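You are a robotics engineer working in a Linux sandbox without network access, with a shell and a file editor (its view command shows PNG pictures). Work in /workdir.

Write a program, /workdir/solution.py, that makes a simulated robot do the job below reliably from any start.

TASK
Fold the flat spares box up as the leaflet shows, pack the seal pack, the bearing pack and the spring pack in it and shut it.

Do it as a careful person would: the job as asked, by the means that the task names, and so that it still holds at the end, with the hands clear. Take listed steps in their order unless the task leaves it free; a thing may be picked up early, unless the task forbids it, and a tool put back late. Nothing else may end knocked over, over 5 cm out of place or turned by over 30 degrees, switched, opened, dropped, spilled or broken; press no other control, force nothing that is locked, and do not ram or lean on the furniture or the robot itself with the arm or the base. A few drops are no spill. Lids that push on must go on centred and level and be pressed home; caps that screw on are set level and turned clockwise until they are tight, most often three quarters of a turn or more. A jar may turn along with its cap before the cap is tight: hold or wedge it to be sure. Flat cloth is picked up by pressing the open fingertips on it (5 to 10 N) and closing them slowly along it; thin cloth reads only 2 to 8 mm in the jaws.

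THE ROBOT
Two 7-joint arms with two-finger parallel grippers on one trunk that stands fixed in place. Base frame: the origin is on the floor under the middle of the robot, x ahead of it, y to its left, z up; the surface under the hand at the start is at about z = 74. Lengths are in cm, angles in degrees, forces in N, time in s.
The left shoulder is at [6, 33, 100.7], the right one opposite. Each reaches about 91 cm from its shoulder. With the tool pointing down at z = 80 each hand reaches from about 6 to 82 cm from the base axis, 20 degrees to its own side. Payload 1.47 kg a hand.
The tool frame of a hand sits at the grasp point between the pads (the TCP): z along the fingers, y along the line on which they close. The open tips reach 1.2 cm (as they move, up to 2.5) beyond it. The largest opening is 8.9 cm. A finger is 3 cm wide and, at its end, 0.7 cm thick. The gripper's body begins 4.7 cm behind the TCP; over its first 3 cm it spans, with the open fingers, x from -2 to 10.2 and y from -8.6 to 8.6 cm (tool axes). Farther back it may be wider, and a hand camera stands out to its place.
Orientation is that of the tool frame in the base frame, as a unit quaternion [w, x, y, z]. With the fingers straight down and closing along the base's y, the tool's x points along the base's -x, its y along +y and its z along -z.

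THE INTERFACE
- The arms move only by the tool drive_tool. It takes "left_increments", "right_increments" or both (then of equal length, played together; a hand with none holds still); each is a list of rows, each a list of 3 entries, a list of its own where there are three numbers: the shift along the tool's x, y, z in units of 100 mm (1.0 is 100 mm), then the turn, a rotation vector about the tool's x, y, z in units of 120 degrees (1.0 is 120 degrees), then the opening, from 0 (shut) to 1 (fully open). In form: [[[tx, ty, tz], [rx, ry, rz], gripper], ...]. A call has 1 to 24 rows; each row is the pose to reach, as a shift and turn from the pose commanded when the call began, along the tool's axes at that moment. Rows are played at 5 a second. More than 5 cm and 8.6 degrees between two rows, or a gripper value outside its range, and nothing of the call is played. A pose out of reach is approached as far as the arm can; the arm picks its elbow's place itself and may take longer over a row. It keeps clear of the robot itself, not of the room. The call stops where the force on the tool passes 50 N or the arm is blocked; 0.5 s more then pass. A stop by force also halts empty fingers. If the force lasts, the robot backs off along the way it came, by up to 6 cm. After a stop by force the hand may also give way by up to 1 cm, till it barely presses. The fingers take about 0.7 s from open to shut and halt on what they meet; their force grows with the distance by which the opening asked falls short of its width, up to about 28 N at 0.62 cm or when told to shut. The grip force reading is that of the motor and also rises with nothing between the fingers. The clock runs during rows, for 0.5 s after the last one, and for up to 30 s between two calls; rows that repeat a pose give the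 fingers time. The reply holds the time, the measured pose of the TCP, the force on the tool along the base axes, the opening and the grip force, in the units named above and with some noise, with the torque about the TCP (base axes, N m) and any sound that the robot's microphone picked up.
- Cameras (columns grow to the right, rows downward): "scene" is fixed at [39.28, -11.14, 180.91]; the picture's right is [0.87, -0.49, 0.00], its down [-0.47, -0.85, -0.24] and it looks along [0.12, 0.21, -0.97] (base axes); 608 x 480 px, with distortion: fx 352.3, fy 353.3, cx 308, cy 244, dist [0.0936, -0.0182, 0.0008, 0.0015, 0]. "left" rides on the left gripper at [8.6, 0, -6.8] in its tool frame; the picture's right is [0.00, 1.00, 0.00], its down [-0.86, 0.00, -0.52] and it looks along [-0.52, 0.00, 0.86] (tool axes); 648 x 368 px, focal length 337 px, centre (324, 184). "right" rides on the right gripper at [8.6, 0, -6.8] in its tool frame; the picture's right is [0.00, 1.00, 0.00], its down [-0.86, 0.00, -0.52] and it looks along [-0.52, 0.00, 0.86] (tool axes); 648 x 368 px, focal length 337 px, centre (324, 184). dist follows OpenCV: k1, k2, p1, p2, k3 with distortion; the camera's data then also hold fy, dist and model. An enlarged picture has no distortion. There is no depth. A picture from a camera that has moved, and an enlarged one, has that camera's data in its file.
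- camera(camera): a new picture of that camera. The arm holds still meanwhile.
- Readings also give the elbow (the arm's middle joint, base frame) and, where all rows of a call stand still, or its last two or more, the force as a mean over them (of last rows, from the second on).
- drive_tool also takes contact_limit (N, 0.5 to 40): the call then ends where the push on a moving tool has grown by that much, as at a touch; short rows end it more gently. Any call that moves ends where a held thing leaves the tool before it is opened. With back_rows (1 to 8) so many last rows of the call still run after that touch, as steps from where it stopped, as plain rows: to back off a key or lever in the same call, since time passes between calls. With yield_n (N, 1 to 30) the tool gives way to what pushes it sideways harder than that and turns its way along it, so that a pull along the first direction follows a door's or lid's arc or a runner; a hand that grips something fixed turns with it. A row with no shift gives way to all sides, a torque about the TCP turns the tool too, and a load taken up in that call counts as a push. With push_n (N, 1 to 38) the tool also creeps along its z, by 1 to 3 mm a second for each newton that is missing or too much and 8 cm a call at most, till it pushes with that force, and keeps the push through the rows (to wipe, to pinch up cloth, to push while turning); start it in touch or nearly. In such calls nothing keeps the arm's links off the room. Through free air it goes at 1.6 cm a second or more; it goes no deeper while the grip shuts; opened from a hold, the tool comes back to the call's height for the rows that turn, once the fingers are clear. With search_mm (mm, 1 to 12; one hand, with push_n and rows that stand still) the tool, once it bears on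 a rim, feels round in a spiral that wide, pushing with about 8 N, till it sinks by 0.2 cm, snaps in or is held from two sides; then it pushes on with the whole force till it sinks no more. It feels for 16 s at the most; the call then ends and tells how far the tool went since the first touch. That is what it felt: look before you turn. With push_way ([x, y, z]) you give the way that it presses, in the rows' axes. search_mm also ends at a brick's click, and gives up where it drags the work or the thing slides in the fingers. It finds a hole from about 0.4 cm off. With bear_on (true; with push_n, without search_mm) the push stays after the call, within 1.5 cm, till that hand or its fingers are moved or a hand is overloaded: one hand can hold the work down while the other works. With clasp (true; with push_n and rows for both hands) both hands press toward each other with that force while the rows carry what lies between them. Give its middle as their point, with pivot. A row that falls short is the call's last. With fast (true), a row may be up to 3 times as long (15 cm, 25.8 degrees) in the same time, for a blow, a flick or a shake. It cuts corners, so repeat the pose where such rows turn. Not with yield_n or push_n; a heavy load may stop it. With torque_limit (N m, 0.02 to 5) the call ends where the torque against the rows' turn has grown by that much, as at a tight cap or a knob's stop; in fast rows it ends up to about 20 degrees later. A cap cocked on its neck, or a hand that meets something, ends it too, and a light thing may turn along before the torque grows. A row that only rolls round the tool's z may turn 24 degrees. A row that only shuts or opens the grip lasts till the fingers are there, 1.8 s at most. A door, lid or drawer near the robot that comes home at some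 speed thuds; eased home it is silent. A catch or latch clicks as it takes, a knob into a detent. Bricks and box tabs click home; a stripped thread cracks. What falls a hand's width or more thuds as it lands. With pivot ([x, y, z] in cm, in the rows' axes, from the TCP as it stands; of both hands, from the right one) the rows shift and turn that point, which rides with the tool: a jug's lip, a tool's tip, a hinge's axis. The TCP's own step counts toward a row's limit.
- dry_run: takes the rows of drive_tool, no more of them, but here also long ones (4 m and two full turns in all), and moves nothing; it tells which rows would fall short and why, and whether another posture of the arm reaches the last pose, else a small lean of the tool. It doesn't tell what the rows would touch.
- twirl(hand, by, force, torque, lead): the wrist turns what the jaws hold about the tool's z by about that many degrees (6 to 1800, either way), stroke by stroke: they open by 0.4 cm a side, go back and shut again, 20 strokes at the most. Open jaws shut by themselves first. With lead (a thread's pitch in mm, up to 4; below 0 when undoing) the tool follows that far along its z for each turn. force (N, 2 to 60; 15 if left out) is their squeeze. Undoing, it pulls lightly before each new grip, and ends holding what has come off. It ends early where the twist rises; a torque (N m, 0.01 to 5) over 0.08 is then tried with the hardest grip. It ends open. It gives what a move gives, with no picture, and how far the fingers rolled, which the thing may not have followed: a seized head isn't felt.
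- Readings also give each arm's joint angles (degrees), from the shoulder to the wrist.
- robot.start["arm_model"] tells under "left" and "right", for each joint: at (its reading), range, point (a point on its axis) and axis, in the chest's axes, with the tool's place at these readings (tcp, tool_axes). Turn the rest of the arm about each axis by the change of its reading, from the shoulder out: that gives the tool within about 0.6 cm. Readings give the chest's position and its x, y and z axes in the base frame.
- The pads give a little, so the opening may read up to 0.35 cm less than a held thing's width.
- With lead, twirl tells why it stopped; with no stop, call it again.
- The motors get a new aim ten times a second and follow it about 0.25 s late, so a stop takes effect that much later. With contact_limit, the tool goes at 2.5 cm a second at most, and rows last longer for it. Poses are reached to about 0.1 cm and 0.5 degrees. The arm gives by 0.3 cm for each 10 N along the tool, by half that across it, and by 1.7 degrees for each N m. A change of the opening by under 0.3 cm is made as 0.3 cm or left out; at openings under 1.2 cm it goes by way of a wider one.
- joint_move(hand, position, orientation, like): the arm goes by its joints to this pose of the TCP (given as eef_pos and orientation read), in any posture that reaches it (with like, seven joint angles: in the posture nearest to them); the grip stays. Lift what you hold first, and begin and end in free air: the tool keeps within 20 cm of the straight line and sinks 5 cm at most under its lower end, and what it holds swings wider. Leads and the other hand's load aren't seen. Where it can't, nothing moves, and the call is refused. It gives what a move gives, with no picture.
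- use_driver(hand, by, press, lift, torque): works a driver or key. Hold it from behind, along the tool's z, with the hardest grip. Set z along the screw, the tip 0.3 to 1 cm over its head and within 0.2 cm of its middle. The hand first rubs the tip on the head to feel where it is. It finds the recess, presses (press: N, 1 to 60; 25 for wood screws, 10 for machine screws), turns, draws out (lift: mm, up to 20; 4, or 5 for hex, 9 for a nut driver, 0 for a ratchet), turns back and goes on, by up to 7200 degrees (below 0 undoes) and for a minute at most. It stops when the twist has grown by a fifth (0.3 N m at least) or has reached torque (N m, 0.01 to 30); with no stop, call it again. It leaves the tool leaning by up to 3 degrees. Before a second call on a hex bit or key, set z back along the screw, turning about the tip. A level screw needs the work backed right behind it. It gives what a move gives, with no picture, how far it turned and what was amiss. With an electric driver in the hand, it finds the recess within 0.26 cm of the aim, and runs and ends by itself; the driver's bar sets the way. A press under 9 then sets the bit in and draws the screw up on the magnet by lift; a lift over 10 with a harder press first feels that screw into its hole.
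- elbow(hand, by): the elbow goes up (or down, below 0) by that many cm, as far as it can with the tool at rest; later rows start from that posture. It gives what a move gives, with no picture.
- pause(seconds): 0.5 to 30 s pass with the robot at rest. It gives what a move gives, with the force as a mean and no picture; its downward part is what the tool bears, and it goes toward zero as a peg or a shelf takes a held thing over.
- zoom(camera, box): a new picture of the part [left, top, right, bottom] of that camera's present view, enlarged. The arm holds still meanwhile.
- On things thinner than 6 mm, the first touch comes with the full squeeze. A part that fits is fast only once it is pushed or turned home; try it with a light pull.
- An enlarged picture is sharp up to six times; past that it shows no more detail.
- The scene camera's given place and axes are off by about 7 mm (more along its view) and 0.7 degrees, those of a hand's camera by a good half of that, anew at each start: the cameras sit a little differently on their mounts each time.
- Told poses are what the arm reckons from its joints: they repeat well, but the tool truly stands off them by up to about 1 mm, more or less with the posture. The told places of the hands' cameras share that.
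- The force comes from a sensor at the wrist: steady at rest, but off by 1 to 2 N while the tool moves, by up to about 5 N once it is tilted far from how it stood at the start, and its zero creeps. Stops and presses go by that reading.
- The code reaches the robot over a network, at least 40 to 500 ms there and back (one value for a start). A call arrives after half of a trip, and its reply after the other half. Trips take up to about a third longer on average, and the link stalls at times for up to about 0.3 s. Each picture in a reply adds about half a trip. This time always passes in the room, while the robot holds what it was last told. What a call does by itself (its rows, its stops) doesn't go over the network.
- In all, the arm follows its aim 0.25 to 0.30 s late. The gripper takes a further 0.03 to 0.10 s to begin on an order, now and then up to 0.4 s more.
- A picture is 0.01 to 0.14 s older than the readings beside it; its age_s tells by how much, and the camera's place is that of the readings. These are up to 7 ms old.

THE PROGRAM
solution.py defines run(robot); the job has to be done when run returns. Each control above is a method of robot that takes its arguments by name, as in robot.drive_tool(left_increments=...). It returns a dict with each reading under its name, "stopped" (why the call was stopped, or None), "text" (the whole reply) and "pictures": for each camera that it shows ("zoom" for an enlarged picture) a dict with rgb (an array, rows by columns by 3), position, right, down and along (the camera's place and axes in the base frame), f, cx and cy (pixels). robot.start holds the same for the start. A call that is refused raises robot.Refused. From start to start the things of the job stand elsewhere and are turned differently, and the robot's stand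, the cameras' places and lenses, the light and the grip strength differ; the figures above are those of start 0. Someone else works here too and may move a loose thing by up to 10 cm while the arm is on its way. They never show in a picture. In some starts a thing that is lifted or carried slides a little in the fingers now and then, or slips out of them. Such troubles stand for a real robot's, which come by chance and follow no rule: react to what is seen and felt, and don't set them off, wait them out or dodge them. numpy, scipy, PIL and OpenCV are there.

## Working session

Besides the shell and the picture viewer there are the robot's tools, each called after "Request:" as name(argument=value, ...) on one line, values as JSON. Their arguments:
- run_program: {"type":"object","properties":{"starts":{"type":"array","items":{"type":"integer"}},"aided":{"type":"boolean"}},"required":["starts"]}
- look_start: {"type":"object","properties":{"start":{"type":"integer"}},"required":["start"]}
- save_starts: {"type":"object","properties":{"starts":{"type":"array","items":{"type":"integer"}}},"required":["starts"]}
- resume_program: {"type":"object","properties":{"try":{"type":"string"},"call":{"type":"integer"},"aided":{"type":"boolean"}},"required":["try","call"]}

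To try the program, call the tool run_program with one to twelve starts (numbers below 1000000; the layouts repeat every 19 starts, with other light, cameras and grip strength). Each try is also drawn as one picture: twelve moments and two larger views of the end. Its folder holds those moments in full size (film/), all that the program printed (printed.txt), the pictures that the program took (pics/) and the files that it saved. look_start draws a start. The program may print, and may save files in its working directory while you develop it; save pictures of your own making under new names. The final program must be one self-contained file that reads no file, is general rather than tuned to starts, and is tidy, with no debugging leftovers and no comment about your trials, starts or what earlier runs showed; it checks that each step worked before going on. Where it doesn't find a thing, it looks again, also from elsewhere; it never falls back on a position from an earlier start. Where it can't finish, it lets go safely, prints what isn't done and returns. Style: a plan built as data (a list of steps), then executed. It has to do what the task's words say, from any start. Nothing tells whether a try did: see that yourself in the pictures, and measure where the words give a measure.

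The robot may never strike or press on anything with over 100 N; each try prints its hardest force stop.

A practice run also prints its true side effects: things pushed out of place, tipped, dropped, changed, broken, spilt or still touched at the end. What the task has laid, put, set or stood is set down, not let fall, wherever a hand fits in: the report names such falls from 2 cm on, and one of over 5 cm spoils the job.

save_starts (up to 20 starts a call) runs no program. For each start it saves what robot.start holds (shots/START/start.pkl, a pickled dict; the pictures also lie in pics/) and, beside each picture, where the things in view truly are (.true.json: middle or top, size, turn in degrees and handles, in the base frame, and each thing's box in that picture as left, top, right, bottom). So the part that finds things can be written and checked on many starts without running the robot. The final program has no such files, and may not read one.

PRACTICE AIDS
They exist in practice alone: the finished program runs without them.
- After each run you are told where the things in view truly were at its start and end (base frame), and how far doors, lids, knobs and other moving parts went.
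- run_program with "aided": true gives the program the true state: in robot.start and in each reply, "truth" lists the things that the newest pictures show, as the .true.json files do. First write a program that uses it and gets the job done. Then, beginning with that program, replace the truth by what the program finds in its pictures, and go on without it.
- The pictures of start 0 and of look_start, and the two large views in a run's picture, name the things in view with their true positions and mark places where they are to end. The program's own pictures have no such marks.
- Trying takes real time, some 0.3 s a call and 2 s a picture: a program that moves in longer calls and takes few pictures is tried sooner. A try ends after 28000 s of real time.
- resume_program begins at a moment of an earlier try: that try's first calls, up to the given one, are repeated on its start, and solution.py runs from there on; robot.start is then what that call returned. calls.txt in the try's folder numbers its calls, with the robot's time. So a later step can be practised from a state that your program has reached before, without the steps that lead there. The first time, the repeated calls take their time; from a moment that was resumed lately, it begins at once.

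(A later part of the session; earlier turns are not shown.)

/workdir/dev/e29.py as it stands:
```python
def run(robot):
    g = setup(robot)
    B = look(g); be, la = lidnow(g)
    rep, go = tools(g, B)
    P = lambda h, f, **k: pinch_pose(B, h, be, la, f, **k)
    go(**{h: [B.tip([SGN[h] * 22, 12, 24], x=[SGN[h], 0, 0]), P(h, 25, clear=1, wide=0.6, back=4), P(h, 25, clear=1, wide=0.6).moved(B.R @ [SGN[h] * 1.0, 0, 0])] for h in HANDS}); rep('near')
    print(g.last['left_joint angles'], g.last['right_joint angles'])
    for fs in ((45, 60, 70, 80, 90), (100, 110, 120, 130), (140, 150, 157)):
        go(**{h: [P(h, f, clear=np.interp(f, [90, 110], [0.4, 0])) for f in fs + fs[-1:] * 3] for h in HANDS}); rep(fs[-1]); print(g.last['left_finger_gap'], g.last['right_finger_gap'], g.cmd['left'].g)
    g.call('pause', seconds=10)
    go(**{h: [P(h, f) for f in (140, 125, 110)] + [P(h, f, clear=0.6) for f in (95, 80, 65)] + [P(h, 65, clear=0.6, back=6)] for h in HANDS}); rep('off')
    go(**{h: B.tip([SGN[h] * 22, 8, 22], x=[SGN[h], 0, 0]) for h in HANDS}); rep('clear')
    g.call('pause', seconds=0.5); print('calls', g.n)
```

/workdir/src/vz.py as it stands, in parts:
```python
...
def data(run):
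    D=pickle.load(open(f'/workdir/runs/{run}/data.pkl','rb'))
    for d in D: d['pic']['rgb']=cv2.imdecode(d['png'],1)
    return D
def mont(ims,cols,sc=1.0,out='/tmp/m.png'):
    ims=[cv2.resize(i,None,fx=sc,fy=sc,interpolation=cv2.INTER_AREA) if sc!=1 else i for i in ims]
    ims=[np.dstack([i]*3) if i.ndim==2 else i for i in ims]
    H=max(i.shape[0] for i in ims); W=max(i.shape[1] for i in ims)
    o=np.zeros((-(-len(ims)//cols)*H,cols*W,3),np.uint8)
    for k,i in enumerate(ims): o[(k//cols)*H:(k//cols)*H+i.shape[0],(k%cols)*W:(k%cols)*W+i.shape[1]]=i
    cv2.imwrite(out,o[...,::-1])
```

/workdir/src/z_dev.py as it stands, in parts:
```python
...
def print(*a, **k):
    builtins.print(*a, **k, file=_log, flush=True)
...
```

```bash
cd /workdir/src; grep -n "def pinch_wing" -A 26 e_fold.py; cat sm lg off.py vz.py x_trace.py x_a.py py
```

```text
279:    def pinch_wing(self, hand):
280-        """Squeeze a wing nearly flat against the lid, so that it springs back to a right angle."""
281-        name, out = f'{hand} wing', SIDE[hand] * EX
282-        self.hold(OTHER[hand], -4 * SIDE[hand], -0.5)
283-        crease, u, inward = self.lid_now()
284-
285-        def pinch(a, clear=0.0, wide=0.0):
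286-            z, x = -u * cosd(35) - out * sind(35), out * cosd(35) - u * sind(35)
287-            depth = 3 * sind(a) - 0.14 * cosd(a) + wide
288-            gap = depth + 0.14 + clear
289-            point = crease + u * 8 + out * (9.7 + 3 * cosd(a) + 0.14 * sind(a)) + inward * (depth - gap / 2)
290-            return self.box.tip(point + x * 1.5, x, z, gap)
291-
292-        over = self.overbend(name, 93, 159, 168)
293-        start = pinch(25, 1, 0.6).moved(self.box.R @ out)
294-        self.rig.move(hand, self.beside_lid(hand), start.backed(4), start)
295-        self.rig.move(hand, *[pinch(a, np.interp(a, [90, 110], [0.4, 0])) for a in (*range(45, 146, 10), over)],
296-                      settle=3)
297-        self.rig.wait(10)
298-        self.rig.move(hand, *[pinch(a, 0.6 * (a < 100)) for a in (140, 125, 110, 95, 80, 65)], start,
299-                      start.backed(6), self.beside_lid(hand))
300-        self.release()
301-        self.watch(hand)
302-        self.look(**{name: 93})
303-        return self.angles[name] > 85
304-
305-    def fold_flap(self):
#!/usr/bin/env python3
"""compact summary of logs"""
import sys,glob,re,os
n=sys.argv[1] if len(sys.argv)>1 else sorted(os.listdir('/workdir/runs'))[-1][:3]
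for d in sorted(glob.glob(f'/workdir/runs/{n}*')):
    if not os.path.exists(d+'/log.txt'): print(d,'no log'); continue
    L=open(d+'/log.txt').read().splitlines(); out=[]; E=[]; step=''; cal=False; nd=0
    for l in L:
        m=re.match(r'\[(\d+)\] t=(\d+) (.*)',l)
        if m:
            step=m[3]; cal|='side up' in step
            out.append('\n' if False else f"<{m[1]} {''.join(w[0] for w in step.split() if w not in('the','and'))}>"); continue
        m=re.match(r'\s*\[(\d+)\] look (.*?) at (\S+) (\S+) (\S+)(?: err (\S+) (\S+) (\S+))? \|(.*)',l)
        if m:
            sh=max(float(x.split('/')[0]) for x in m[2].split()); e=[float(m[i]) for i in (6,7,8)] if m[6] else [0,0,0]
            bad=cal and (sh<0.7 or max(abs(e[0]),abs(e[1]))>0.3 or abs(e[2])>0.8) or sh<0.5
            if cal: E.append(e)
            if 'turn' in step or 'find' in step: out.append(f'({float(m[3]):.0f},{float(m[4]):.0f},{m[5]})')
            if bad: out.append(f'[{m[1]} sh{m[2]} e{e}]')
            if m[9].strip(): out.append(m[9].strip().replace('(+0)','').replace('(-0)','')+';')
            continue
        if 'held thing left' in l and 'wing' in step: continue
        out.append('\n   !'+l.strip()[:150]+'\n')
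    import numpy as np
    print('==',os.path.basename(d),'bias',np.round(np.median(E,0),2) if E else '',' '.join(out).replace('\n \n','\n').replace(' \n   !',' !').replace('\n ',' '))
#!/bin/bash
cd /workdir; n=$(ls runs | tail -1 | cut -c1-3); for d in runs/${1:-$n}*; do echo "== $d"; cat $d/log.txt; done; date
import sys; sys.path.insert(0,'/workdir/src')
for f in ('a_base.py','b_model.py','c_eyes.py'): exec(open('/workdir/src/'+f).read())
from vz import data, mont
import time
np.set_printoptions(precision=2, suppress=True, linewidth=200)
def mkview(d,eyes): return View(d['pic'],d['hand'],{h:Pose(*d['pose'][h]) for h in HANDS},eyes)
def tname(n):
    n=n.replace('flat spares box ','').replace('lid wing','wing').replace('lid flap','flap')
    return n.replace('left','@').replace('right','left').replace('@','right')
def tr(ds):
    T={}
    for d in ds:
        for t in d['truth'] or []: T[tname(t['name'])]=t
    return T
def overlay(v,d,solid,colour,fit):
    im=d['pic']['rgb'].copy(); pl=solid.placed(fit.frame,fit.angles)
    im[(v.clear<0.5)]=im[(v.clear<0.5)]//2+np.uint8([0,0,70])
    keep,n,found=v.edges(solid,pl,colour,4); P=v.project(solid.rim(pl)[0])[keep]
    for p,f in zip(P,found): cv2.circle(im,tuple(np.int32(p*8).tolist()),10,(0,255,0) if abs(f)<1.5 else (255,0,0),-1,shift=3)
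    return im
import numpy as np, cv2, pickle, sys
sys.path.insert(0,'/workdir/dev')
from vis0 import project, top
def data(run):
    D=pickle.load(open(f'/workdir/runs/{run}/data.pkl','rb'))
    for d in D: d['pic']['rgb']=cv2.imdecode(d['png'],1)
    return D
def mont(ims,cols,sc=1.0,out='/tmp/m.png'):
    ims=[cv2.resize(i,None,fx=sc,fy=sc,interpolation=cv2.INTER_AREA) if sc!=1 else i for i in ims]
    ims=[np.dstack([i]*3) if i.ndim==2 else i for i in ims]
    H=max(i.shape[0] for i in ims); W=max(i.shape[1] for i in ims)
    o=np.zeros((-(-len(ims)//cols)*H,cols*W,3),np.uint8)
    for k,i in enumerate(ims): o[(k//cols)*H:(k//cols)*H+i.shape[0],(k%cols)*W:(k%cols)*W+i.shape[1]]=i
    cv2.imwrite(out,o[...,::-1])
TRACE, CHUNK, SHOW, LAST = globals().get('TRACE', ()), globals().get('CHUNK', 24), globals().get('SHOW', ()), globals().get('LAST')
JOB = [None]
_att2 = attempt
def attempt(job, step):
    JOB[0] = job
    ok = _att2(job, step._replace(tries=globals().get('TRIES', step.tries)))
    if LAST and LAST in step.name: raise SystemExit
    return ok
_run2 = run
def run(robot):
    try: _run2(robot)
    except SystemExit: pass
def trace(rig, hands, tag=''):
    job = JOB[0]; f = {h: rig.force(h) @ job.box.R for h in HANDS}; tips = {h: job.box.local(rig.tip(h)) for h in HANDS}
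    for cam in globals().get('CAMS', ('scene',)): r = rig.call('camera', camera=cam)
    n = len(globals().get('CAMS', ('scene',)))
    s = ' '.join('%s %.0f' % (short(k), TRUTH[k]['now']) for k in BOX.hinges if k in TRUTH and TRUTH[k]['call'] > NCALL[0] - n and (short(k) in SHOW))
    if TRUTH.get('flat spares box', {}).get('call', 0) > NCALL[0] - n:
        t = true_box(); s += ' box %s %.0f' % (job.box.local(t.origin)[:2].round(1), wrap(t.yaw - job.box.yaw))
    log('  T%d' % NCALL[0], tag, *['%s %s g%.1f F%s' % (h[0], tips[h].round(1), rig.gap(h), f[h].round(0)) for h in hands], s)
_go = Rig.go
def _trace_go(self, ways, step=4.0, settle=0, **k):
    if not any(w in STEP[0] for w in TRACE): return _go(self, ways, step=step, settle=settle, **k)
    n = max(map(len, ways.values())); chunk = 99 if 'push_n' in k else CHUNK
    for i in range(0, n, chunk):
        part = {h: w[i:i + chunk] or w[-1:] for h, w in ways.items()}
        _go(self, part, step=step, settle=settle if i + chunk >= n else 0, **k)
        if any(JOB[0].box.local(self.tip(h))[2] < globals().get('BELOW', 9.5) and h in globals().get('WHO', HANDS) for h in ways): trace(self, list(ways))
Rig.go = _trace_go
WHO=('right',); TRACE=('roll the inner',); CHUNK=2; SHOW=('fw','wt','iw','lfe','rfe','ls','rs'); LAST='roll the inner'; TRIES=1; CAMS=('scene',); BELOW=9.5
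_go0=Rig.go
def rep(self):
    r=self.call('camera',camera='right'); t=true_box()
    a={k:TRUTH[k]['now'] for k in ('front wall','wall top','inner wall') if k in TRUTH}
    R,tt=BOX.placed(t,a)['inner wall'][:2]; e=t.local(R@np.array([0,-16.38,0])+tt)
    p=t.local(self.tip('right',(1.5,-2.03,0))); q=t.local(self.tip('right',(-1.5,-2.03,0)))
    log('  %d low d %.2f z %.2f  high d %.2f z %.2f  edge d %.2f z %.2f'%(NCALL[0],-6.43-p[1],p[2],-6.43-q[1],q[2],-6.43-e[1],e[2]),(self.force('right')@t.R).round(1),list(a.values()))
def go0(self,ways,**k):
    if 'front wall up' in STEP[0] and 'right' in ways and 'push_n' in k and len(ways['right'])>6:
        w=ways['right']
        for i in range(0,len(w),3):
            _go0(self,{'right':w[i:i+3]},**{**k,'settle':1}); rep(self)
    else: _go0(self,ways,**k)
Rig.go=go0
#!/bin/bash
cd /workdir/src; PYTHONPATH=$PYTHONPATH:/workdir/src python3 "$@"
```

```bash
cd /workdir/src; ls ../runs | tail -15; for s in 20 21 34; do echo == $s; sed -n '/fold the back wall/,$p' ../runs/068_start$s/log.txt | cut -c1-190; done
```

```text
063_start4
064_start4
065_start4
066_start4
067_start4
068_start19
068_start20
068_start21
068_start22
068_start24
068_start26
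068_start29
068_start33
068_start34
068_start37
== 20
[267] t=550 fold the back wall and the lid up
  [274] look 0.92/195 at 53.5 -6.0 90 err -0.01 0.04 -0.4 |
  [286] look 0.95/336 at 53.5 -5.9 90 err 0.19 -0.04 0.3 | lid 19(+0)
[286] t=606 fold the wings up
  [295] look 0.95/333 at 53.7 -5.8 91 err 0.19 -0.08 -0.0 | lw 47(-0) rw 46(-0)
[295] t=624 fold the left wing in
  [300] look 0.77/123 at 53.7 -5.6 91 err 0.35 0.02 0.1 | bw 43(+4) lid 19(-4)
  [309] look 0.93/317 at 53.5 -6.4 97 err 0.23 -0.13 -0.1 | lw 56(+35)
[309] t=661 fold the right wing in
  [314] look 0.77/133 at 53.6 -6.6 97 err -0.03 -0.11 -0.1 | bw 44(+3)
  [323] look 0.94/352 at 53.5 -6.2 96 err 0.17 -0.00 -0.1 | lw 56(+33) rw 96(-3)
[323] t=698 fold the flap in
  [335] look 0.99/488 at 53.4 -6.2 96 err 0.18 -0.05 -0.1 | lid 19(+3) f 53(-1) lw 56(+31)
[335] t=730 pack the seal pack
  [349] look 0.99/497 at 53.4 -6.1 96 err 0.15 -0.05 0.0 | lid 19(+3) lw 56(+30)
  [349] pack seal pack True [0.04 0.43]
[349] t=760 pack the bearing pack
  [364] look 0.98/489 at 53.4 -6.1 96 err 0.17 -0.03 0.1 | lid 19(+3) lw 56(+28)
  [364] pack bearing pack True [0.05 0.32]
[364] t=789 pack the spring pack
  [367] pack spring pack True [-0.61 -0.28]
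  [378] look 0.99/489 at 53.4 -6.1 96 err 0.16 -0.04 0.0 | lid 19(+3) lw 56(+26)
  [378] pack spring pack False None
pack the spring pack: it did not work
  [381] pack spring pack True [-0.54 -0.06]
   [383] STOP stopped in row 2 (right hand): the force on the tool changed by as much as was asked; the commanded pose now lies on the row's lin
pack the spring pack: stopped in row 2 (right hand): the force on the tool changed by as much as was asked; the commanded pose now lies on the row's line, as far along as the tool got
  [389] look 0.99/494 at 53.4 -6.4 96 err 0.21 -0.04 0.1 | lw 56(+25)
   [397] STOP stopped in row 6 (right hand): the force on the tool changed by as much as was asked; the commanded pose now lies on the row's lin
  [403] look 0.98/481 at 53.4 -6.4 96 err 0.23 -0.06 0.2 | lid 19(+3) lw 56(+23)
  [403] pack spring pack False None
pack the spring pack: it did not work
  [406] pack spring pack True [-0.7  -0.12]
   [411] STOP stopped in row 6 (right hand): the force on the tool changed by as much as was asked; the commanded pose now lies on the row's lin
  [417] look 0.99/490 at 53.4 -6.4 96 err 0.21 -0.05 0.1 | lid 19(+3) lw 56(+20)
  [417] pack spring pack False None
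pack the spring pack: it did not work
  [420] pack spring pack True [-0.58 -0.13]
  [431] look 0.99/487 at 53.4 -6.4 96 err 0.21 -0.07 0.1 | lid 19(+3) lw 56(+18)
[431] t=916 shut the lid
   [442] STOP stopped in row 14 (left hand): the force on the tool passed its limit at 67 N (the readings are from after the stop); the commande
shut the lid: stopped in row 14 (left hand): the force on the tool passed its limit at 67 N (the readings are from after the stop); the commanded pose is now the measured one
   [448] STOP right hand out of reach, approached as far as the arm can: row 2 (row 2: joint 1 at its end (1 is at the shoulder); short by 2.1 c
  [451] look 0.14/62 1.00/323 at 57.3 -6.8 96 err 0.13 -0.07 0.3 | wt 81(-0) bw 48(+1) lid 26(-1) lw 45(+29)
  [458] look 0.95/201 at 53.4 -6.1 90 err 0.01 0.05 -0.4 | iw 98(+0) bw 48(-5) lid 26(+7)
   [465] STOP left hand out of reach, approached as far as the arm can: row 5 (row 5: joint 3, 7 at its end (1 is at the shoulder); short by 2.3
shut the lid: a pose is out of reach
   [471] STOP right hand out of reach, approached as far as the arm can: row 2 (row 2: joint 1 at its end (1 is at the shoulder); short by 3.6 c
  [474] look 1.00/399 at 53.5 -5.9 90 err 0.17 -0.08 0.3 | lid 26(+3) lw 45(+27)
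   [478] STOP left hand out of reach, approached as far as the arm can: row 5 (row 5: joint 3, 7 at its end (1 is at the shoulder); short by 2.4
shut the lid: a pose is out of reach
   [484] STOP right hand out of reach, approached as far as the arm can: row 1 (row 1: joint 1 at its end (1 is at the shoulder); short by 1.1 c
the right hand did not come free: a pose is out of reach
  [487] look 0.99/395 at 53.4 -5.9 90 err 0.16 -0.04 0.3 | lw 45(+26)
   [491] STOP left hand out of reach, approached as far as the arm can: row 5 (row 5: joint 3, 7 at its end (1 is at the shoulder); short by 2.4
shut the lid: a pose is out of reach
   [494] STOP right hand out of reach, approached as far as the arm can: row 1 (row 1: joint 1 at its end (1 is at the shoulder); short by 0.5 c
the right hand did not come free: a pose is out of reach
  [497] look 0.99/401 at 53.5 -5.9 90 err 0.17 -0.07 0.3 | lw 45(+25)
Not done: shut the lid
== 21
[256] t=554 fold the back wall and the lid up
  [263] look 0.86/198 at 53.4 -6.0 90 err 0.00 0.09 0.2 |
  [275] look 0.88/341 at 53.4 -6.0 91 err 0.00 0.03 0.1 | bw 44(+1) lid 16(-1)
[275] t=611 fold the wings up
  [284] look 0.89/322 at 53.6 -5.9 91 err 0.07 0.01 0.4 | lw 46(-0) rw 46(-0)
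[284] t=631 fold the left wing in
  [289] look 0.62/109 at 53.6 -5.7 91 err 0.17 0.07 0.4 | bw 42(+3)
   [291] STOP stopped in row 13 (left hand): the held thing left the tool; the commanded pose is now the measured one
  [299] look 0.90/315 at 53.4 -6.4 98 err 0.07 0.07 0.0 | lw 57(+35)
[299] t=670 fold the right wing in
  [306] look 0.84/178 at 53.4 -6.1 90 err -0.05 0.07 0.0 | lw 57(+35)
  [314] look 0.84/140 at 53.5 -6.3 90 err -0.17 0.12 0.3 | lw 57(+34)
   [316] STOP stopped in row 13 (right hand): the held thing left the tool; the commanded pose is now the measured one
  [324] look 0.89/345 at 53.4 -6.0 90 err 0.05 0.08 0.2 | lw 57(+32) rw 92(-1)
[324] t=731 fold the flap in
  [336] look 0.85/378 at 53.5 -5.9 90 err 0.12 0.05 0.4 | f 55(-1) lw 57(+31)
[336] t=767 pack the seal pack
  [350] look 0.84/376 at 53.5 -5.9 90 err 0.12 0.04 0.4 | lw 57(+30)
[350] t=797 pack the bearing pack
  [365] look 0.82/380 at 53.5 -5.9 90 err 0.11 0.03 0.4 | lw 57(+28)
[365] t=829 pack the spring pack
  [368] pack spring pack True [0.14 0.62]
   [373] STOP stopped in row 6 (right hand): the force on the tool changed by as much as was asked; the commanded pose now lies on the row's lin
  [379] look 0.85/403 at 53.5 -5.9 90 err 0.10 0.02 0.4 | lw 57(+27)
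  [379] pack spring pack False None
pack the spring pack: it did not work
   [384] STOP stopped in row 2 (right hand): the force on the tool changed by as much as was asked; the commanded pose now lies on the row's lin
pack the spring pack: stopped in row 2 (right hand): the force on the tool changed by as much as was asked; the commanded pose now lies on the row's line, as far along as the tool got
  [390] look 0.87/409 at 53.5 -6.0 90 err 0.12 0.04 0.4 | lw 57(+25)
   [395] STOP stopped in row 2 (right hand): the force on the tool changed by as much as was asked; the commanded pose now lies on the row's lin
pack the spring pack: stopped in row 2 (right hand): the force on the tool changed by as much as was asked; the commanded pose now lies on the row's line, as far along as the tool got
  [401] look 0.84/406 at 53.5 -6.0 90 err 0.09 0.04 0.4 | lw 57(+23)
   [406] STOP stopped in row 2 (right hand): the force on the tool changed by as much as was asked; the commanded pose now lies on the row's lin
pack the spring pack: stopped in row 2 (right hand): the force on the tool changed by as much as was asked; the commanded pose now lies on the row's line, as far along as the tool got
  [412] look 0.83/399 at 53.4 -6.1 90 err 0.10 0.05 0.4 | lw 57(+21)
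   [417] STOP stopped in row 2 (right hand): the force on the tool changed by as much as was asked; the commanded pose now lies on the row's lin
pack the spring pack: stopped in row 2 (right hand): the force on the tool changed by as much as was asked; the commanded pose now lies on the row's line, as far along as the tool got
  [423] look 0.86/372 at 53.5 -6.7 90 err 0.05 0.08 -0.0 | lw 57(+18)
Not done: pack the spring pack; shut the lid
== 34
[254] t=480 fold the back wall and the lid up
  [261] look 0.87/193 at 53.6 -6.1 89 err -0.06 0.04 -0.6 |
  [273] look 0.90/338 at 53.5 -6.1 90 err 0.00 0.00 -0.3 | lid 19(+1) rs 92(-2)
[273] t=533 fold the wings up
  [282] look 0.91/322 at 53.5 -6.1 91 err 0.05 0.01 0.1 | lw 46(+0) rw 46(+0)
[282] t=551 fold the left wing in
  [287] look 0.68/122 at 53.5 -5.9 91 err 0.23 0.06 0.1 | bw 41(+3)
  [296] look 0.91/334 at 53.6 -6.2 92 err -0.02 0.02 -0.1 | lw 96(+2)
[296] t=586 fold the right wing in
  [301] look 0.88/149 at 53.6 -6.4 91 err -0.09 -0.02 -0.3 |
  [310] look 0.92/349 at 53.5 -6.1 92 err 0.07 -0.03 -0.2 | lw 95(+4) rw 96(-1)
[310] t=621 fold the flap in
  [322] look 0.89/372 at 53.5 -6.2 91 err 0.05 0.02 -0.3 | f 54(+0) lw 95(+5)
[322] t=653 pack the seal pack
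   [331] STOP stopped in row 3 (left hand): the force on the tool changed by as much as was asked; the commanded pose now lies on the row's line
pack the seal pack: stopped in row 3 (left hand): the force on the tool changed by as much as was asked; the commanded pose now lies on the row's line, as far along as the tool got
  [337] look 0.37/171 0.89/357 at 52.8 -13.1 91 err 0.11 0.08 -0.3 |
  [344] look 0.82/174 at 53.6 -6.2 90 err -0.07 0.03 -0.4 | bw 40(+4) lid 18(-3) rw 96(+3)
  [351] pack seal pack False None
  [361] pack seal pack False None
  [367] pack seal pack False None
  [387] look 0.40/185 0.88/354 at 53.4 -12.8 90 err 0.09 0.00 -0.5 | rw 96(+3)
  [387] pack seal pack False None
pack the seal pack: it did not work
  [394] look 0.80/165 at 53.6 -6.1 90 err -0.10 0.03 -0.4 | bw 40(+3) rw 96(+4)
  [401] pack seal pack False None
  [423] look 0.36/169 0.89/350 at 53.5 -12.7 89 err 0.12 -0.00 -0.2 | rw 96(+4)
  [423] pack seal pack False None
pack the seal pack: it did not work
  [430] look 0.81/171 at 53.7 -6.1 90 err -0.08 0.04 -0.3 | rw 96(+5)
  [437] pack seal pack False None
  [459] look 0.39/181 0.89/347 at 53.9 -12.7 89 err 0.03 0.00 -0.3 | lw 95(+3) rw 95(+5)
  [459] pack seal pack False None
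pack the seal pack: it did not work
  [466] look 0.81/166 at 53.5 -6.2 90 err -0.07 0.12 -0.3 | rw 95(+5)
  [473] pack seal pack False None
  [495] look 0.39/183 0.90/356 at 53.8 -12.9 89 err 0.08 0.04 -0.2 | rw 95(+5)
  [495] pack seal pack False None
pack the seal pack: it did not work
Not done: pack the seal pack; pack the bearing pack; pack the spring pack; shut the lid
```

```bash
cd /workdir/src; cat > t1.py <<'E'
from off import *
D=data('068_start20')
ims=[d['pic']['rgb'] for d in D if d['call'] in (299,300,308,309,322,323)]
mont(ims,2)
E
./py t1.py; for s in 22 24 26 29 33 37; do echo == $s; sed -n '/fold the left wing/,$p' ../runs/068_start$s/log.txt | cut -c1-130 | grep -v "^pack the.*stopped" | head -42; done
```

```text
== 22
[273] t=548 fold the left wing in
  [278] look 0.68/106 at 53.6 -6.1 89 err 0.18 -0.03 0.0 | bw 43(+5) lid 17(-4)
   [280] STOP stopped in row 13 (left hand): the held thing left the tool; the commanded pose is now the measured one
  [288] look 0.93/313 at 53.4 -6.9 96 err 0.03 0.00 0.1 | lw 57(+35)
[288] t=584 fold the right wing in
  [293] look 0.70/124 at 53.5 -7.2 96 err -0.32 -0.04 0.0 | bw 44(+5) lid 17(-5)
  [302] look 0.91/342 at 53.0 -6.5 89 err -0.06 -0.04 0.3 | lid 17(+3) lw 57(+30) rw 57(+35)
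[302] t=619 fold the flap in
  [313] look 0.90/428 at 53.1 -6.5 89 err -0.01 -0.05 -0.1 | lid 17(+5) f 55(-3) lw 57(+30) rw 57(+34)
[313] t=648 pack the seal pack
  [327] look 0.90/431 at 53.1 -6.5 89 err -0.01 -0.05 -0.2 | lid 17(+6) lw 57(+29) rw 57(+33)
[327] t=673 pack the bearing pack
pack the bearing pack: the fingers missed the bearing pack
  [339] look 0.90/421 at 53.1 -6.5 89 err -0.03 -0.05 -0.2 | lid 17(+5) lw 57(+29) rw 57(+33)
  [355] look 0.90/419 at 53.1 -6.5 89 err -0.01 -0.08 -0.2 | lid 17(+5) lw 57(+29) rw 57(+32)
[355] t=724 pack the spring pack
  [358] pack spring pack True [-0.63  0.02]
  [369] look 0.90/427 at 53.1 -6.6 89 err -0.07 -0.10 -0.2 | lid 17(+5) lw 57(+29) rw 57(+31)
  [369] pack spring pack False None
pack the spring pack: it did not work
   [374] STOP stopped in row 2 (right hand): the force on the tool changed by as much as was asked; the commanded pose now lies on
  [380] look 0.89/408 at 53.1 -7.1 89 err -0.04 -0.03 -0.0 | lid 17(+6) lw 57(+29) rw 57(+30)
  [383] pack spring pack True [-0.6   0.03]
  [394] look 0.90/420 at 53.1 -7.2 89 err -0.06 -0.01 -0.2 | lid 17(+6) lw 57(+29) rw 57(+29)
  [394] pack spring pack False None
pack the spring pack: it did not work
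  [397] pack spring pack True [-0.61  0.08]
   [399] STOP stopped in row 2 (right hand): the force on the tool changed by as much as was asked; the commanded pose now lies on
  [405] look 0.87/419 at 53.1 -7.2 89 err -0.07 -0.01 -0.1 | lid 17(+6) lw 57(+29) rw 57(+29)
  [408] pack spring pack True [-0.59  0.06]
  [419] look 0.87/425 at 53.1 -7.2 89 err -0.01 -0.00 -0.1 | lid 17(+6) lw 57(+29) rw 57(+28)
  [419] pack spring pack False None
pack the spring pack: it did not work
Not done: pack the spring pack; shut the lid
== 24
[249] t=515 fold the left wing in
  [254] look 0.74/112 at 53.6 -6.0 90 err 0.14 0.14 -0.3 | bw 41(+4) lid 18(-3)
  [263] look 0.95/335 at 53.5 -6.5 93 err 0.01 0.07 -0.1 | lw 85(+5)
[263] t=552 fold the right wing in
  [268] look 0.91/161 at 53.6 -6.6 93 err -0.12 0.14 -0.2 | lw 85(+3)
  [277] look 0.95/341 at 53.5 -6.4 93 err -0.03 0.13 -0.0 | lw 85(+4) rw 93(-0)
[277] t=589 fold the flap in
  [289] look 0.90/368 at 53.3 -6.5 93 err -0.03 0.10 -0.1 | f 54(+0) lw 85(+4)
[289] t=620 pack the seal pack
  [304] look 0.89/427 at 53.4 -6.5 93 err -0.04 0.04 -0.1 | lw 85(+5)
[304] t=650 pack the bearing pack
   [309] STOP stopped in row 1 (right hand): the force on the tool changed by as much as was asked; the commanded pose now lies on
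  [315] look 0.89/428 at 53.4 -6.5 93 err -0.01 0.04 -0.1 | lw 85(+6)
   [325] STOP stopped in row 6 (right hand): the force on the tool changed by as much as was asked; the commanded pose now lies on
  [331] look 0.89/422 at 53.3 -6.5 93 err -0.02 0.09 -0.1 | lw 85(+4)
  [331] pack bearing pack True [-0.12  0.31]
[331] t=699 pack the spring pack
  [345] look 0.90/428 at 53.3 -6.6 93 err 0.03 0.05 -0.2 | lw 85(+5)
  [345] pack spring pack False None
pack the spring pack: it did not work
  [348] pack spring pack True [-0.53 -0.08]
   [350] STOP stopped in row 2 (right hand): the force on the tool changed by as much as was asked; the commanded pose now lies on
  [356] look 0.90/428 at 53.3 -6.6 93 err -0.05 0.06 -0.2 | lw 85(+6)
   [361] STOP stopped in row 2 (right hand): the force on the tool changed by as much as was asked; the commanded pose now lies on
  [367] look 0.88/399 at 53.4 -6.7 93 err 0.03 0.12 -0.2 | lw 85(+6)
  [370] pack spring pack True [-0.6  -0.05]
   [372] STOP stopped in row 2 (right hand): the force on the tool changed by as much as was asked; the commanded pose now lies on
  [378] look 0.89/424 at 53.4 -6.6 93 err 0.07 0.13 -0.2 | lw 85(+6)
   [383] STOP stopped in row 2 (right hand): the force on the tool changed by as much as was asked; the commanded pose now lies on
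  [389] look 0.89/405 at 53.5 -7.2 92 err 0.06 0.04 -0.1 | lw 85(+7)
Not done: pack the spring pack; shut the lid
== 26
[312] t=658 fold the left wing in
  [317] look 0.59/100 at 53.7 -5.7 89 err 0.27 -0.10 -0.7 | bw 44(+4) lid 19(-4) rbe 96(+3)
   [319] STOP stopped in row 13 (left hand): the held thing left the tool; the commanded pose is now the measured one
  [327] look 0.91/325 at 53.4 -6.5 96 err 0.03 -0.03 -0.4 | lw 57(+35) rbe 96(+3)
[327] t=697 fold the right wing in
  [332] look 0.78/129 at 53.5 -6.6 96 err -0.05 -0.08 -0.5 | bw 45(+3) lid 18(-4) rbe 96(+3)
  [341] look 0.92/353 at 53.4 -6.4 96 err 0.04 -0.12 -0.4 | lw 57(+33) rw 97(-3) rbe 96(+3)
[341] t=733 fold the flap in
  [353] look 0.95/459 at 53.4 -6.6 95 err 0.10 -0.11 -0.3 | f 53(-0) lw 57(+32) rbe 96(+4)
[353] t=766 pack the seal pack
   [361] STOP stopped in row 6 (left hand): the force on the tool changed by as much as was asked; the commanded pose now lies on 
  [367] look 0.95/490 at 53.4 -6.6 96 err 0.10 -0.10 -0.3 | lw 57(+31) rbe 96(+4)
  [367] pack seal pack True [0.17 0.32]
[367] t=796 pack the bearing pack
  [381] look 0.99/505 at 53.4 -6.6 96 err 0.11 -0.12 -0.2 | lw 57(+29) rbe 96(+4)
  [381] pack bearing pack True [0.15 0.31]
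[381] t=822 pack the spring pack
  [395] look 0.99/514 at 53.4 -6.6 96 err 0.12 -0.11 -0.2 | lw 57(+28) rw 97(+3) rbe 96(+4)
  [395] pack spring pack False None
pack the spring pack: it did not work
   [400] STOP stopped in row 2 (right hand): the force on the tool changed by as much as was asked; the commanded pose now lies on
  [406] look 1.00/522 at 53.4 -7.0 95 err 0.11 -0.04 -0.6 | lw 57(+26) rw 97(+4) rbe 96(+4)
  [409] pack spring pack True [-0.72 -0.06]
  [420] look 0.99/509 at 53.5 -7.0 95 err 0.10 -0.08 -0.6 | lw 57(+24) rw 97(+4) rbe 96(+4)
  [420] pack spring pack False None
pack the spring pack: it did not work
  [423] pack spring pack True [-0.73 -0.05]
  [434] look 0.99/498 at 53.4 -7.0 95 err 0.09 -0.05 -0.6 | lw 57(+23) rw 97(+4) rbe 96(+4)
  [434] pack spring pack False None
pack the spring pack: it did not work
   [441] STOP stopped in row 4 (right hand): the held thing left the tool; the commanded pose is now the measured one
  [447] look 1.00/516 at 53.5 -7.0 95 err 0.10 -0.06 -0.6 | lw 57(+22) rw 97(+4) rbe 96(+4)
Not done: pack the spring pack; shut the lid
== 29
[299] t=708 fold the left wing in
  [304] look 0.88/137 at 53.6 -6.0 91 err 0.06 0.02 0.4 | bw 44(-2)
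  [313] look 0.92/334 at 53.5 -6.1 91 err 0.13 0.09 0.2 | lw 94(+3)
[313] t=749 fold the right wing in
  [318] look 0.81/132 at 53.5 -6.3 91 err -0.08 0.09 0.1 |
  [327] look 0.92/348 at 53.5 -6.0 91 err 0.06 0.03 0.2 | lw 94(+5) rw 93(+4)
[327] t=790 fold the flap in
  [339] look 1.00/497 at 53.3 -5.9 92 err 0.08 0.08 0.2 | f 54(-1) lw 94(+6) rw 92(+4)
[339] t=825 pack the seal pack
  [354] look 1.00/485 at 53.3 -5.9 92 err 0.10 0.09 0.2 | lw 94(+6) rw 92(+4)
  [354] pack seal pack False None
pack the seal pack: it did not work
  [358] pack seal pack True [-0.44  0.18]
   [360] STOP stopped in row 2 (right hand): the force on the tool changed by as much as was asked; the commanded pose now lies on
  [366] look 1.00/449 at 53.3 -5.7 92 err 0.06 0.09 0.1 | lw 94(+6) rw 92(+4)
  [370] pack seal pack True [-0.4   0.17]
   [372] STOP stopped in row 2 (right hand): the force on the tool changed by as much as was asked; the commanded pose now lies on
  [378] look 0.99/457 at 53.3 -5.5 92 err 0.10 0.07 0.3 | lw 94(+7) rw 92(+4)
  [382] pack seal pack True [-0.49  0.02]
  [393] look 1.00/479 at 53.4 -5.5 92 err 0.09 0.04 0.4 | lw 94(+8) rw 92(+5)
  [393] pack seal pack False None
pack the seal pack: it did not work
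  [397] pack seal pack True [-0.45  0.11]
  [408] look 0.99/451 at 53.4 -5.5 92 err 0.04 0.15 0.3 | lw 94(+8) rw 92(+4)
[408] t=976 pack the bearing pack
  [423] look 0.99/452 at 53.3 -5.5 92 err 0.03 0.15 0.3 | lw 94(+8) rw 92(+4)
  [423] pack bearing pack True [-0.13  0.37]
[423] t=1011 pack the spring pack
  [426] pack spring pack True [-0.44 -0.26]
   [431] STOP stopped in row 6 (right hand): the force on the tool changed by as much as was asked; the commanded pose now lies on
  [437] look 1.00/443 at 53.3 -5.5 92 err 0.04 0.19 0.3 | lw 94(+8) rw 92(+5)
  [437] pack spring pack False None
pack the spring pack: it did not work
  [440] pack spring pack False None
  [449] pack spring pack False None
  [457] pack spring pack False None
  [466] pack spring pack False None
  [474] pack spring pack True [-0.88  0.04]
   [476] STOP stopped in row 2 (right hand): the force on the tool changed by as much as was asked; the commanded pose now lies on
  [482] look 1.00/456 at 53.4 -5.6 92 err 0.07 0.14 0.5 | lw 94(+8) rw 92(+5)
  [485] pack spring pack False None
  [494] pack spring pack False None
== 33
[274] t=542 fold the left wing in
  [279] look 0.63/103 at 53.6 -5.8 91 err 0.11 0.10 0.3 | bw 41(+5) lid 19(-5)
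  [288] look 0.92/334 at 53.6 -6.1 91 err -0.06 0.13 0.1 | lw 96(+3)
[288] t=577 fold the right wing in
  [293] look 0.74/132 at 53.7 -6.3 91 err -0.24 0.05 0.0 |
  [302] look 0.90/332 at 53.3 -5.7 84 err -0.09 0.06 0.1 | lw 95(+3) rw 56(+36)
[302] t=613 fold the flap in
   [307] STOP left hand out of reach, approached as far as the arm can: row 3 (row 3: joint 3 at its end (1 is at the shoulder); s
  [314] look 0.87/406 at 53.0 -5.7 85 err -0.12 0.07 0.4 | f 54(-1) rw 56(+35)
[314] t=644 pack the seal pack
  [328] look 0.85/424 at 53.0 -5.7 85 err -0.13 0.05 0.4 | rw 56(+34)
[328] t=671 pack the bearing pack
   [336] STOP stopped in row 6 (right hand): the force on the tool changed by as much as was asked; the commanded pose now lies on
  [342] look 0.83/401 at 53.0 -5.7 85 err -0.13 0.04 0.4 | rw 56(+33)
[342] t=698 pack the spring pack
  [345] pack spring pack True [-0.21  0.45]
   [350] STOP stopped in row 6 (right hand): the force on the tool changed by as much as was asked; the commanded pose now lies on
  [356] look 0.85/415 at 53.0 -5.7 85 err -0.12 0.06 0.4 | rw 56(+32)
  [356] pack spring pack False None
pack the spring pack: it did not work
  [359] pack spring pack True [-0.68 -0.02]
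   [361] STOP stopped in row 2 (right hand): the force on the tool changed by as much as was asked; the commanded pose now lies on
  [367] look 0.84/428 at 53.0 -5.7 85 err -0.14 0.06 0.3 | rw 56(+31)
  [370] pack spring pack True [-0.66  0.07]
   [372] STOP stopped in row 2 (right hand): the force on the tool changed by as much as was asked; the commanded pose now lies on
  [378] look 0.82/415 at 53.0 -6.3 84 err -0.06 0.11 0.4 | rw 56(+31)
  [381] pack spring pack True [-0.67  0.06]
   [385] STOP stopped in row 4 (right hand): the held thing left the tool; the commanded pose is now the measured one
  [391] look 0.86/412 at 53.0 -6.3 84 err -0.05 0.09 0.5 | rw 56(+30)
  [394] pack spring pack True [-0.62  0.06]
  [405] look 0.86/426 at 53.0 -6.3 84 err -0.06 0.09 0.5 | rw 56(+29)
[405] t=804 shut the lid
   [416] STOP stopped in row 14 (left hand): the force on the tool passed its limit at 66 N (the readings are from after the stop)
shut the lid: stopped in row 14 (left hand): the force on the tool passed its limit at 66 N (the readings are from after the stop)
  [425] look 0.17/74 1.00/353 at 56.1 -7.2 84 err 0.00 0.14 0.0 | bw 48(+1) lid 25(-1) rw 46(+39)
  [432] look 0.86/187 at 53.8 -6.0 90 err -0.01 0.14 -0.1 | iw 96(+2) rw 46(+39)
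   [446] STOP stopped in row 14 (left hand): the force on the tool passed its limit at 64 N (the readings are from after the stop)
shut the lid: stopped in row 14 (left hand): the force on the tool passed its limit at 64 N (the readings are from after the stop)
   [449] STOP left hand out of reach, approached as far as the arm can: row 1 (row 1: the arm would meet the other arm; short by 1
  [455] look 0.61/201 at 56.7 -6.6 90 err -0.03 0.12 -0.3 | wt 85(-4) rw 45(+39)
  [462] look 0.87/177 at 53.8 -6.0 90 err -0.05 0.15 -0.1 | wt 85(-4) iw 94(+4) rw 45(+39)
   [476] STOP stopped in row 14 (left hand): the force on the tool passed its limit at 64 N (the readings are from after the stop)
== 37
[254] t=495 fold the left wing in
  [259] look 0.61/97 at 53.7 -6.0 90 err 0.08 0.07 -0.5 | bw 43(+4) lid 19(-4)
  [268] look 0.91/311 at 53.4 -6.9 97 err -0.05 0.11 -0.1 | lw 57(+35)
[268] t=529 fold the right wing in
  [273] look 0.76/129 at 53.5 -7.1 97 err -0.21 0.05 -0.1 | lw 57(+34)
  [282] look 0.94/351 at 53.3 -6.7 95 err -0.07 0.05 -0.1 | lw 57(+33) rw 86(+6)
[282] t=562 fold the flap in
  [293] look 0.84/416 at 53.2 -6.7 94 err 0.01 -0.01 -0.3 | f 54(-2) lw 57(+32) rw 86(+5)
[293] t=590 pack the seal pack
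   [301] STOP stopped in row 3 (left hand): the force on the tool changed by as much as was asked; the commanded pose now lies on 
  [307] look 0.32/156 0.78/355 at 52.9 -13.7 94 err -0.04 0.12 -0.3 | lid 18(-3) lw 57(+31) rw 86(+5)
  [314] look 0.79/173 at 53.6 -6.2 90 err -0.14 0.09 -0.4 | rw 86(+5)
  [320] pack seal pack False None
  [342] look 0.25/101 0.82/368 at 55.3 -13.0 89 err -0.01 0.14 -0.3 | lw 57(+30) rw 86(+5)
pack the seal pack: it did not work
  [349] look 0.78/170 at 53.8 -6.2 90 err -0.18 0.10 -0.6 | bw 40(-3) lid 18(+5) rw 86(+5)
  [356] pack seal pack False None
  [365] pack seal pack False None
  [371] pack seal pack False None
  [377] pack seal pack False None
pack the seal pack: the seal pack is not to be seen
  [380] look 0.86/349 at 53.9 -6.0 90 err 0.02 0.04 -0.2 | lid 18(+5) lw 57(+29) rw 86(+6)
  [384] pack seal pack False None
  [393] pack seal pack False None
  [399] pack seal pack False None
  [405] pack seal pack False None
pack the seal pack: the seal pack is not to be seen
  [408] look 0.86/344 at 53.8 -6.0 90 err 0.02 0.06 -0.1 | lid 18(+4) lw 57(+27) rw 86(+6)
  [412] pack seal pack False None
  [434] look 0.26/127 0.81/344 at 55.2 -12.7 89 err 0.01 0.10 -0.2 | lw 57(+26) rw 86(+6)
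pack the seal pack: it did not work
Not done: pack the seal pack; pack the bearing pack; pack the spring pack; shut the lid
```

View /tmp/m.png

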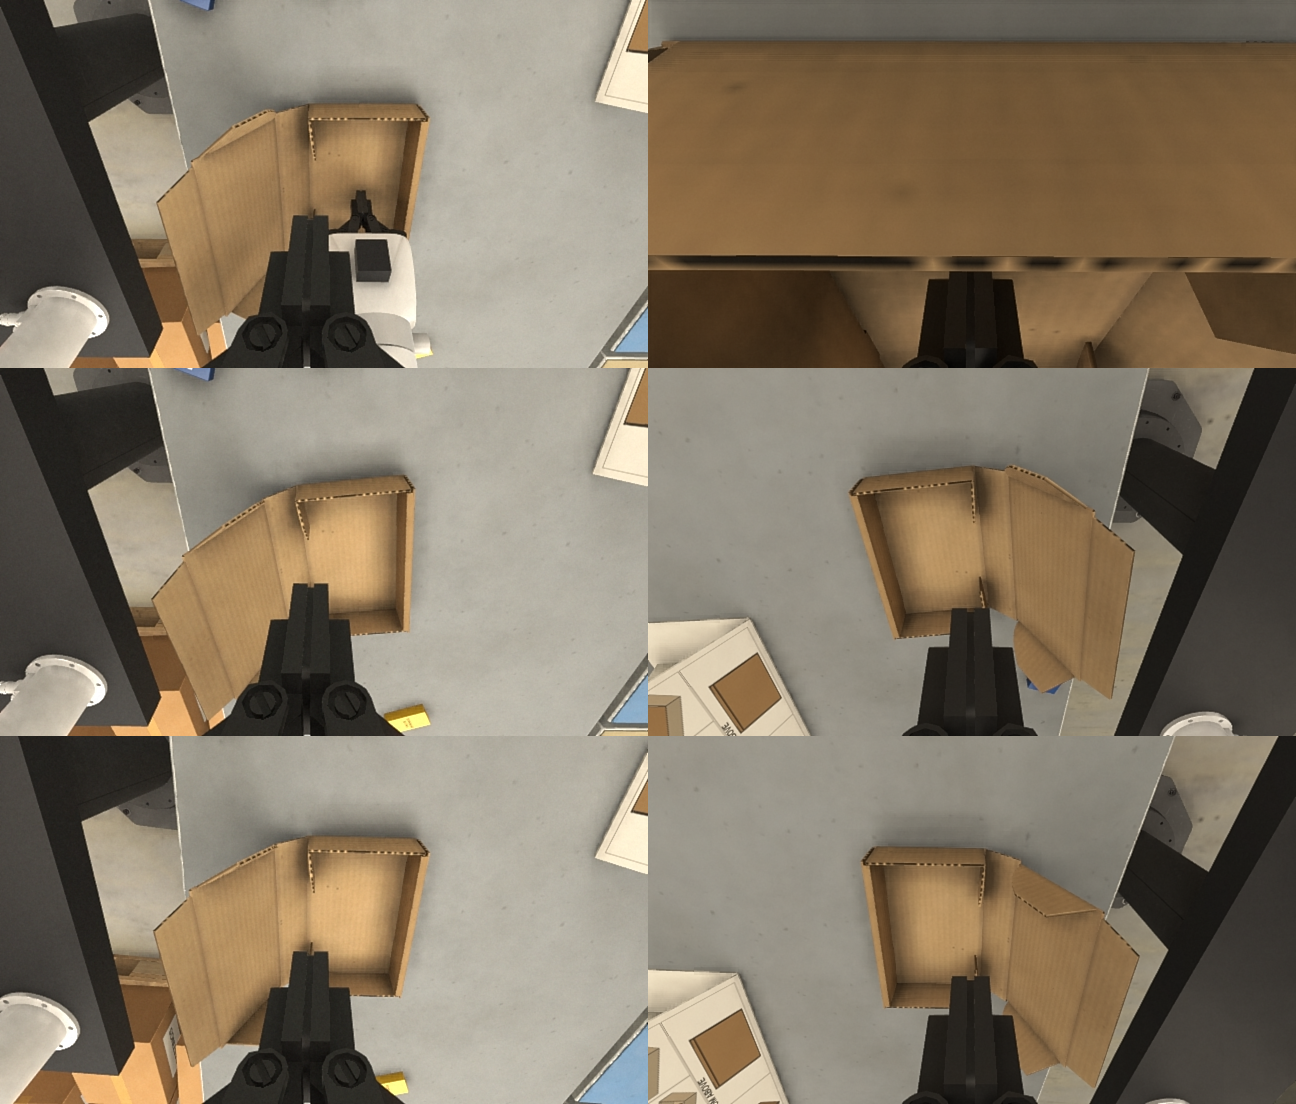

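```bash
cd /workdir; ls runs | sed -n '/^04[5-9]/p;/^05[0-3]/p'; for r in 051 052 053; do for d in runs/$r*; do echo == $d; ls $d | tr '\n' ' '; grep -n -A12 "wing" $d/log.txt | cut -c1-200 | head -30; done; done; grep -n "pinch" dev/e3*.py dev/e29.py | cut -c1-220 | head -20
```

```text
045_start16
046_start16
047_start16
048_start16
049_start16
050_start16
051_start13
051_start14
051_start3
051_start8
052_start13
053_start13
== runs/051_start13
calls.txt data.pkl film film.png log.txt pics printed.txt solution.py == runs/051_start14
calls.txt data.pkl film film.png log.txt pics printed.txt solution.py == runs/051_start3
calls.txt data.pkl film film.png log.txt pics printed.txt solution.py == runs/051_start8
calls.txt data.pkl film film.png log.txt pics printed.txt solution.py == runs/052_start13
calls.txt data.pkl film film.png log.txt pics printed.txt solution.py states.pkl 39:[216] t=432 fold the wings up
40-  [225] look 0.92/305 at 53.6 -6.0 90 err 0.12 -0.08 -0.3 | lw 46(-0) rw 46(-1)
41:[225] t=448 fold the wings in
42-  [232] look 0.01/3 0.13/29 at 53.5 -6.1 90 err 19.20 1.10 0.0 | bw 40(+4) lid 14(+4) lw 56(+37) rw 172(-79)
43:fold the wings in: it did not work
44-  [239] look 0.02/9 0.30/87 at 54.6 -25.3 90 err 12.37 11.29 30.7 | lw 56(+37) rw 103(-10)
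45:fold the wings in: it did not work
46-   [240] STOP left hand out of reach, approached as far as the arm can: row 3 (row 3: the arm is stretched; short by 2.5 cm and 6.0 degrees)
47:fold the wings in: left hand out of reach, approached as far as the arm can: row 3 (row 3: the arm is stretched; short by 2.5 cm and 6.0 degrees)
48-   [241] STOP left hand out of reach, approached as far as the arm can: row 2 (row 2: the arm is stretched; short by 3.8 cm and 5.0 degrees)
49:fold the wings in: left hand out of reach, approached as far as the arm can: row 2 (row 2: the arm is stretched; short by 3.8 cm and 5.0 degrees)
50:Not done: fold the wings in; fold the flap in; pack the seal pack; pack the bearing pack; pack the spring pack; shut the lid
== runs/053_start13
calls.txt data.pkl film film.png log.txt pics printed.txt solution.py states.pkl 1:[225] t=449 fold the left wing in
2-  [230] look 0.78/132 at 53.7 -5.7 90 err 0.30 -0.05 -0.3 | fw 90(+0) wt 81(+0) iw 98(+0) bw 42(+4) lid 18(-4) ls 89(+0) lfe 90(+0) lbe 95(+0) rs 91(+0) rfe 90(+0) rbe 95(+0)
3-   [232] STOP stopped in row 14 (left hand): the held thing left the tool; the commanded pose is now the measured one
4-  [240] look 0.93/324 at 53.9 -5.9 90 err 0.09 -0.16 -0.3 | lw 92(+2) rw 46(-1)
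5:[240] t=486 fold the right wing in
6-  [245] look 0.85/135 at 54.0 -6.2 89 err -0.08 -0.06 -0.5 | bw 41(+4) lid 17(-3)
7-   [247] STOP stopped in row 15 (right hand): the held thing left the tool; the commanded pose is now the measured one
8-  [254] look 0.92/336 at 54.0 -6.0 90 err 0.13 -0.11 -0.2 | rw 88(+7)
9-[254] t=520 fold the flap in
10-  [266] look 0.93/341 at 53.9 -6.1 90 err 0.11 -0.07 -0.3 | f 54(-1)
11-[266] t=552 pack the seal pack
12-  [280] look 0.92/338 at 53.9 -6.1 90 err 0.10 -0.08 -0.3 |
13-  [280] pack seal pack True [0.1  0.36]
14-[280] t=577 pack the bearing pack
15-  [294] look 0.92/341 at 53.9 -6.1 90 err 0.09 -0.07 -0.4 |
16-  [294] pack bearing pack True [0.13 0.39]
17-[294] t=602 pack the spring pack
dev/e29.py:5:    P = lambda h, f, **k: pinch_pose(B, h, be, la, f, **k)
```

```bash
cd /workdir/src; cat > t1.py <<'E'
from off import *
D=data('068_start34')
print([ (d['call'],d['hand']) for d in D if 320<d['call']<390])
ims=[d['pic']['rgb'] for d in D if d['call'] in (321,322,325,336,337,351)]
for d in D:
    if d['call'] in (325,337,351,367):
        print(d['call'],d['hand'],d['pose'][d['hand']][0],d['pose'][d['hand']][1][:,2],d['pose'][d['hand']][1][:,0],[(t['name'],t['centre'],t.get('yaw')) for t in d['truth'] if 'pack' in t['name']])
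mont(ims,2)
E
./py t1.py; sed -n 323,336p ../runs/068_start34/calls.txt | cut -c1-200
```

```text
[(321, 'left'), (322, 'right'), (326, 'left'), (336, 'left'), (337, 'right'), (343, 'left'), (344, 'right'), (351, 'left'), (357, 'left'), (358, 'right'), (360, 'left'), (361, 'right'), (363, 'left'), (364, 'right'), (366, 'left'), (367, 'right'), (369, 'left'), (370, 'right'), (372, 'left'), (373, 'right'), (376, 'left'), (386, 'left'), (387, 'right')]
337 right [ 48.83 -20.27 105.47] [-0. -0. -1.] [ 0.03 -1.   -0.  ] [('seal pack', [52.9, -0.6, 74.9], -88.0), ('bearing pack', [56.5, -39.0, 74.9], 96.0), ('spring pack', [44.6, -40.5, 74.9], -16.0)]
351 left [58.58 27.8  84.75] [-0.  0. -1.] [ 0.1 -1.  -0. ] [('seal pack', [53.4, 6.6, 74.9], -90.0), ('bearing pack', [56.5, -39.0, 74.9], 96.0), ('spring pack', [44.6, -40.5, 74.9], -16.0)]
367 right [ 44.02 -41.51 109.17] [ 0.   -0.37 -0.93] [-0.   -0.93  0.37] [('seal pack', [53.4, 6.6, 74.9], -90.0), ('bearing pack', [56.5, -39.0, 74.9], 96.0), ('spring pack', [44.6, -40.5, 74.9], -16.0)]
323 654.5 s drive_tool
324 659.9 s drive_tool
325 661.9 s drive_tool
326 662.0 s camera
327 663.2 s drive_tool
328 664.9 s drive_tool
329 666.5 s drive_tool
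330 670.9 s drive_tool
331 672.4 s drive_tool
332 673.8 s drive_tool
333 675.2 s drive_tool
334 676.4 s drive_tool
335 679.8 s drive_tool
336 679.8 s camera
```

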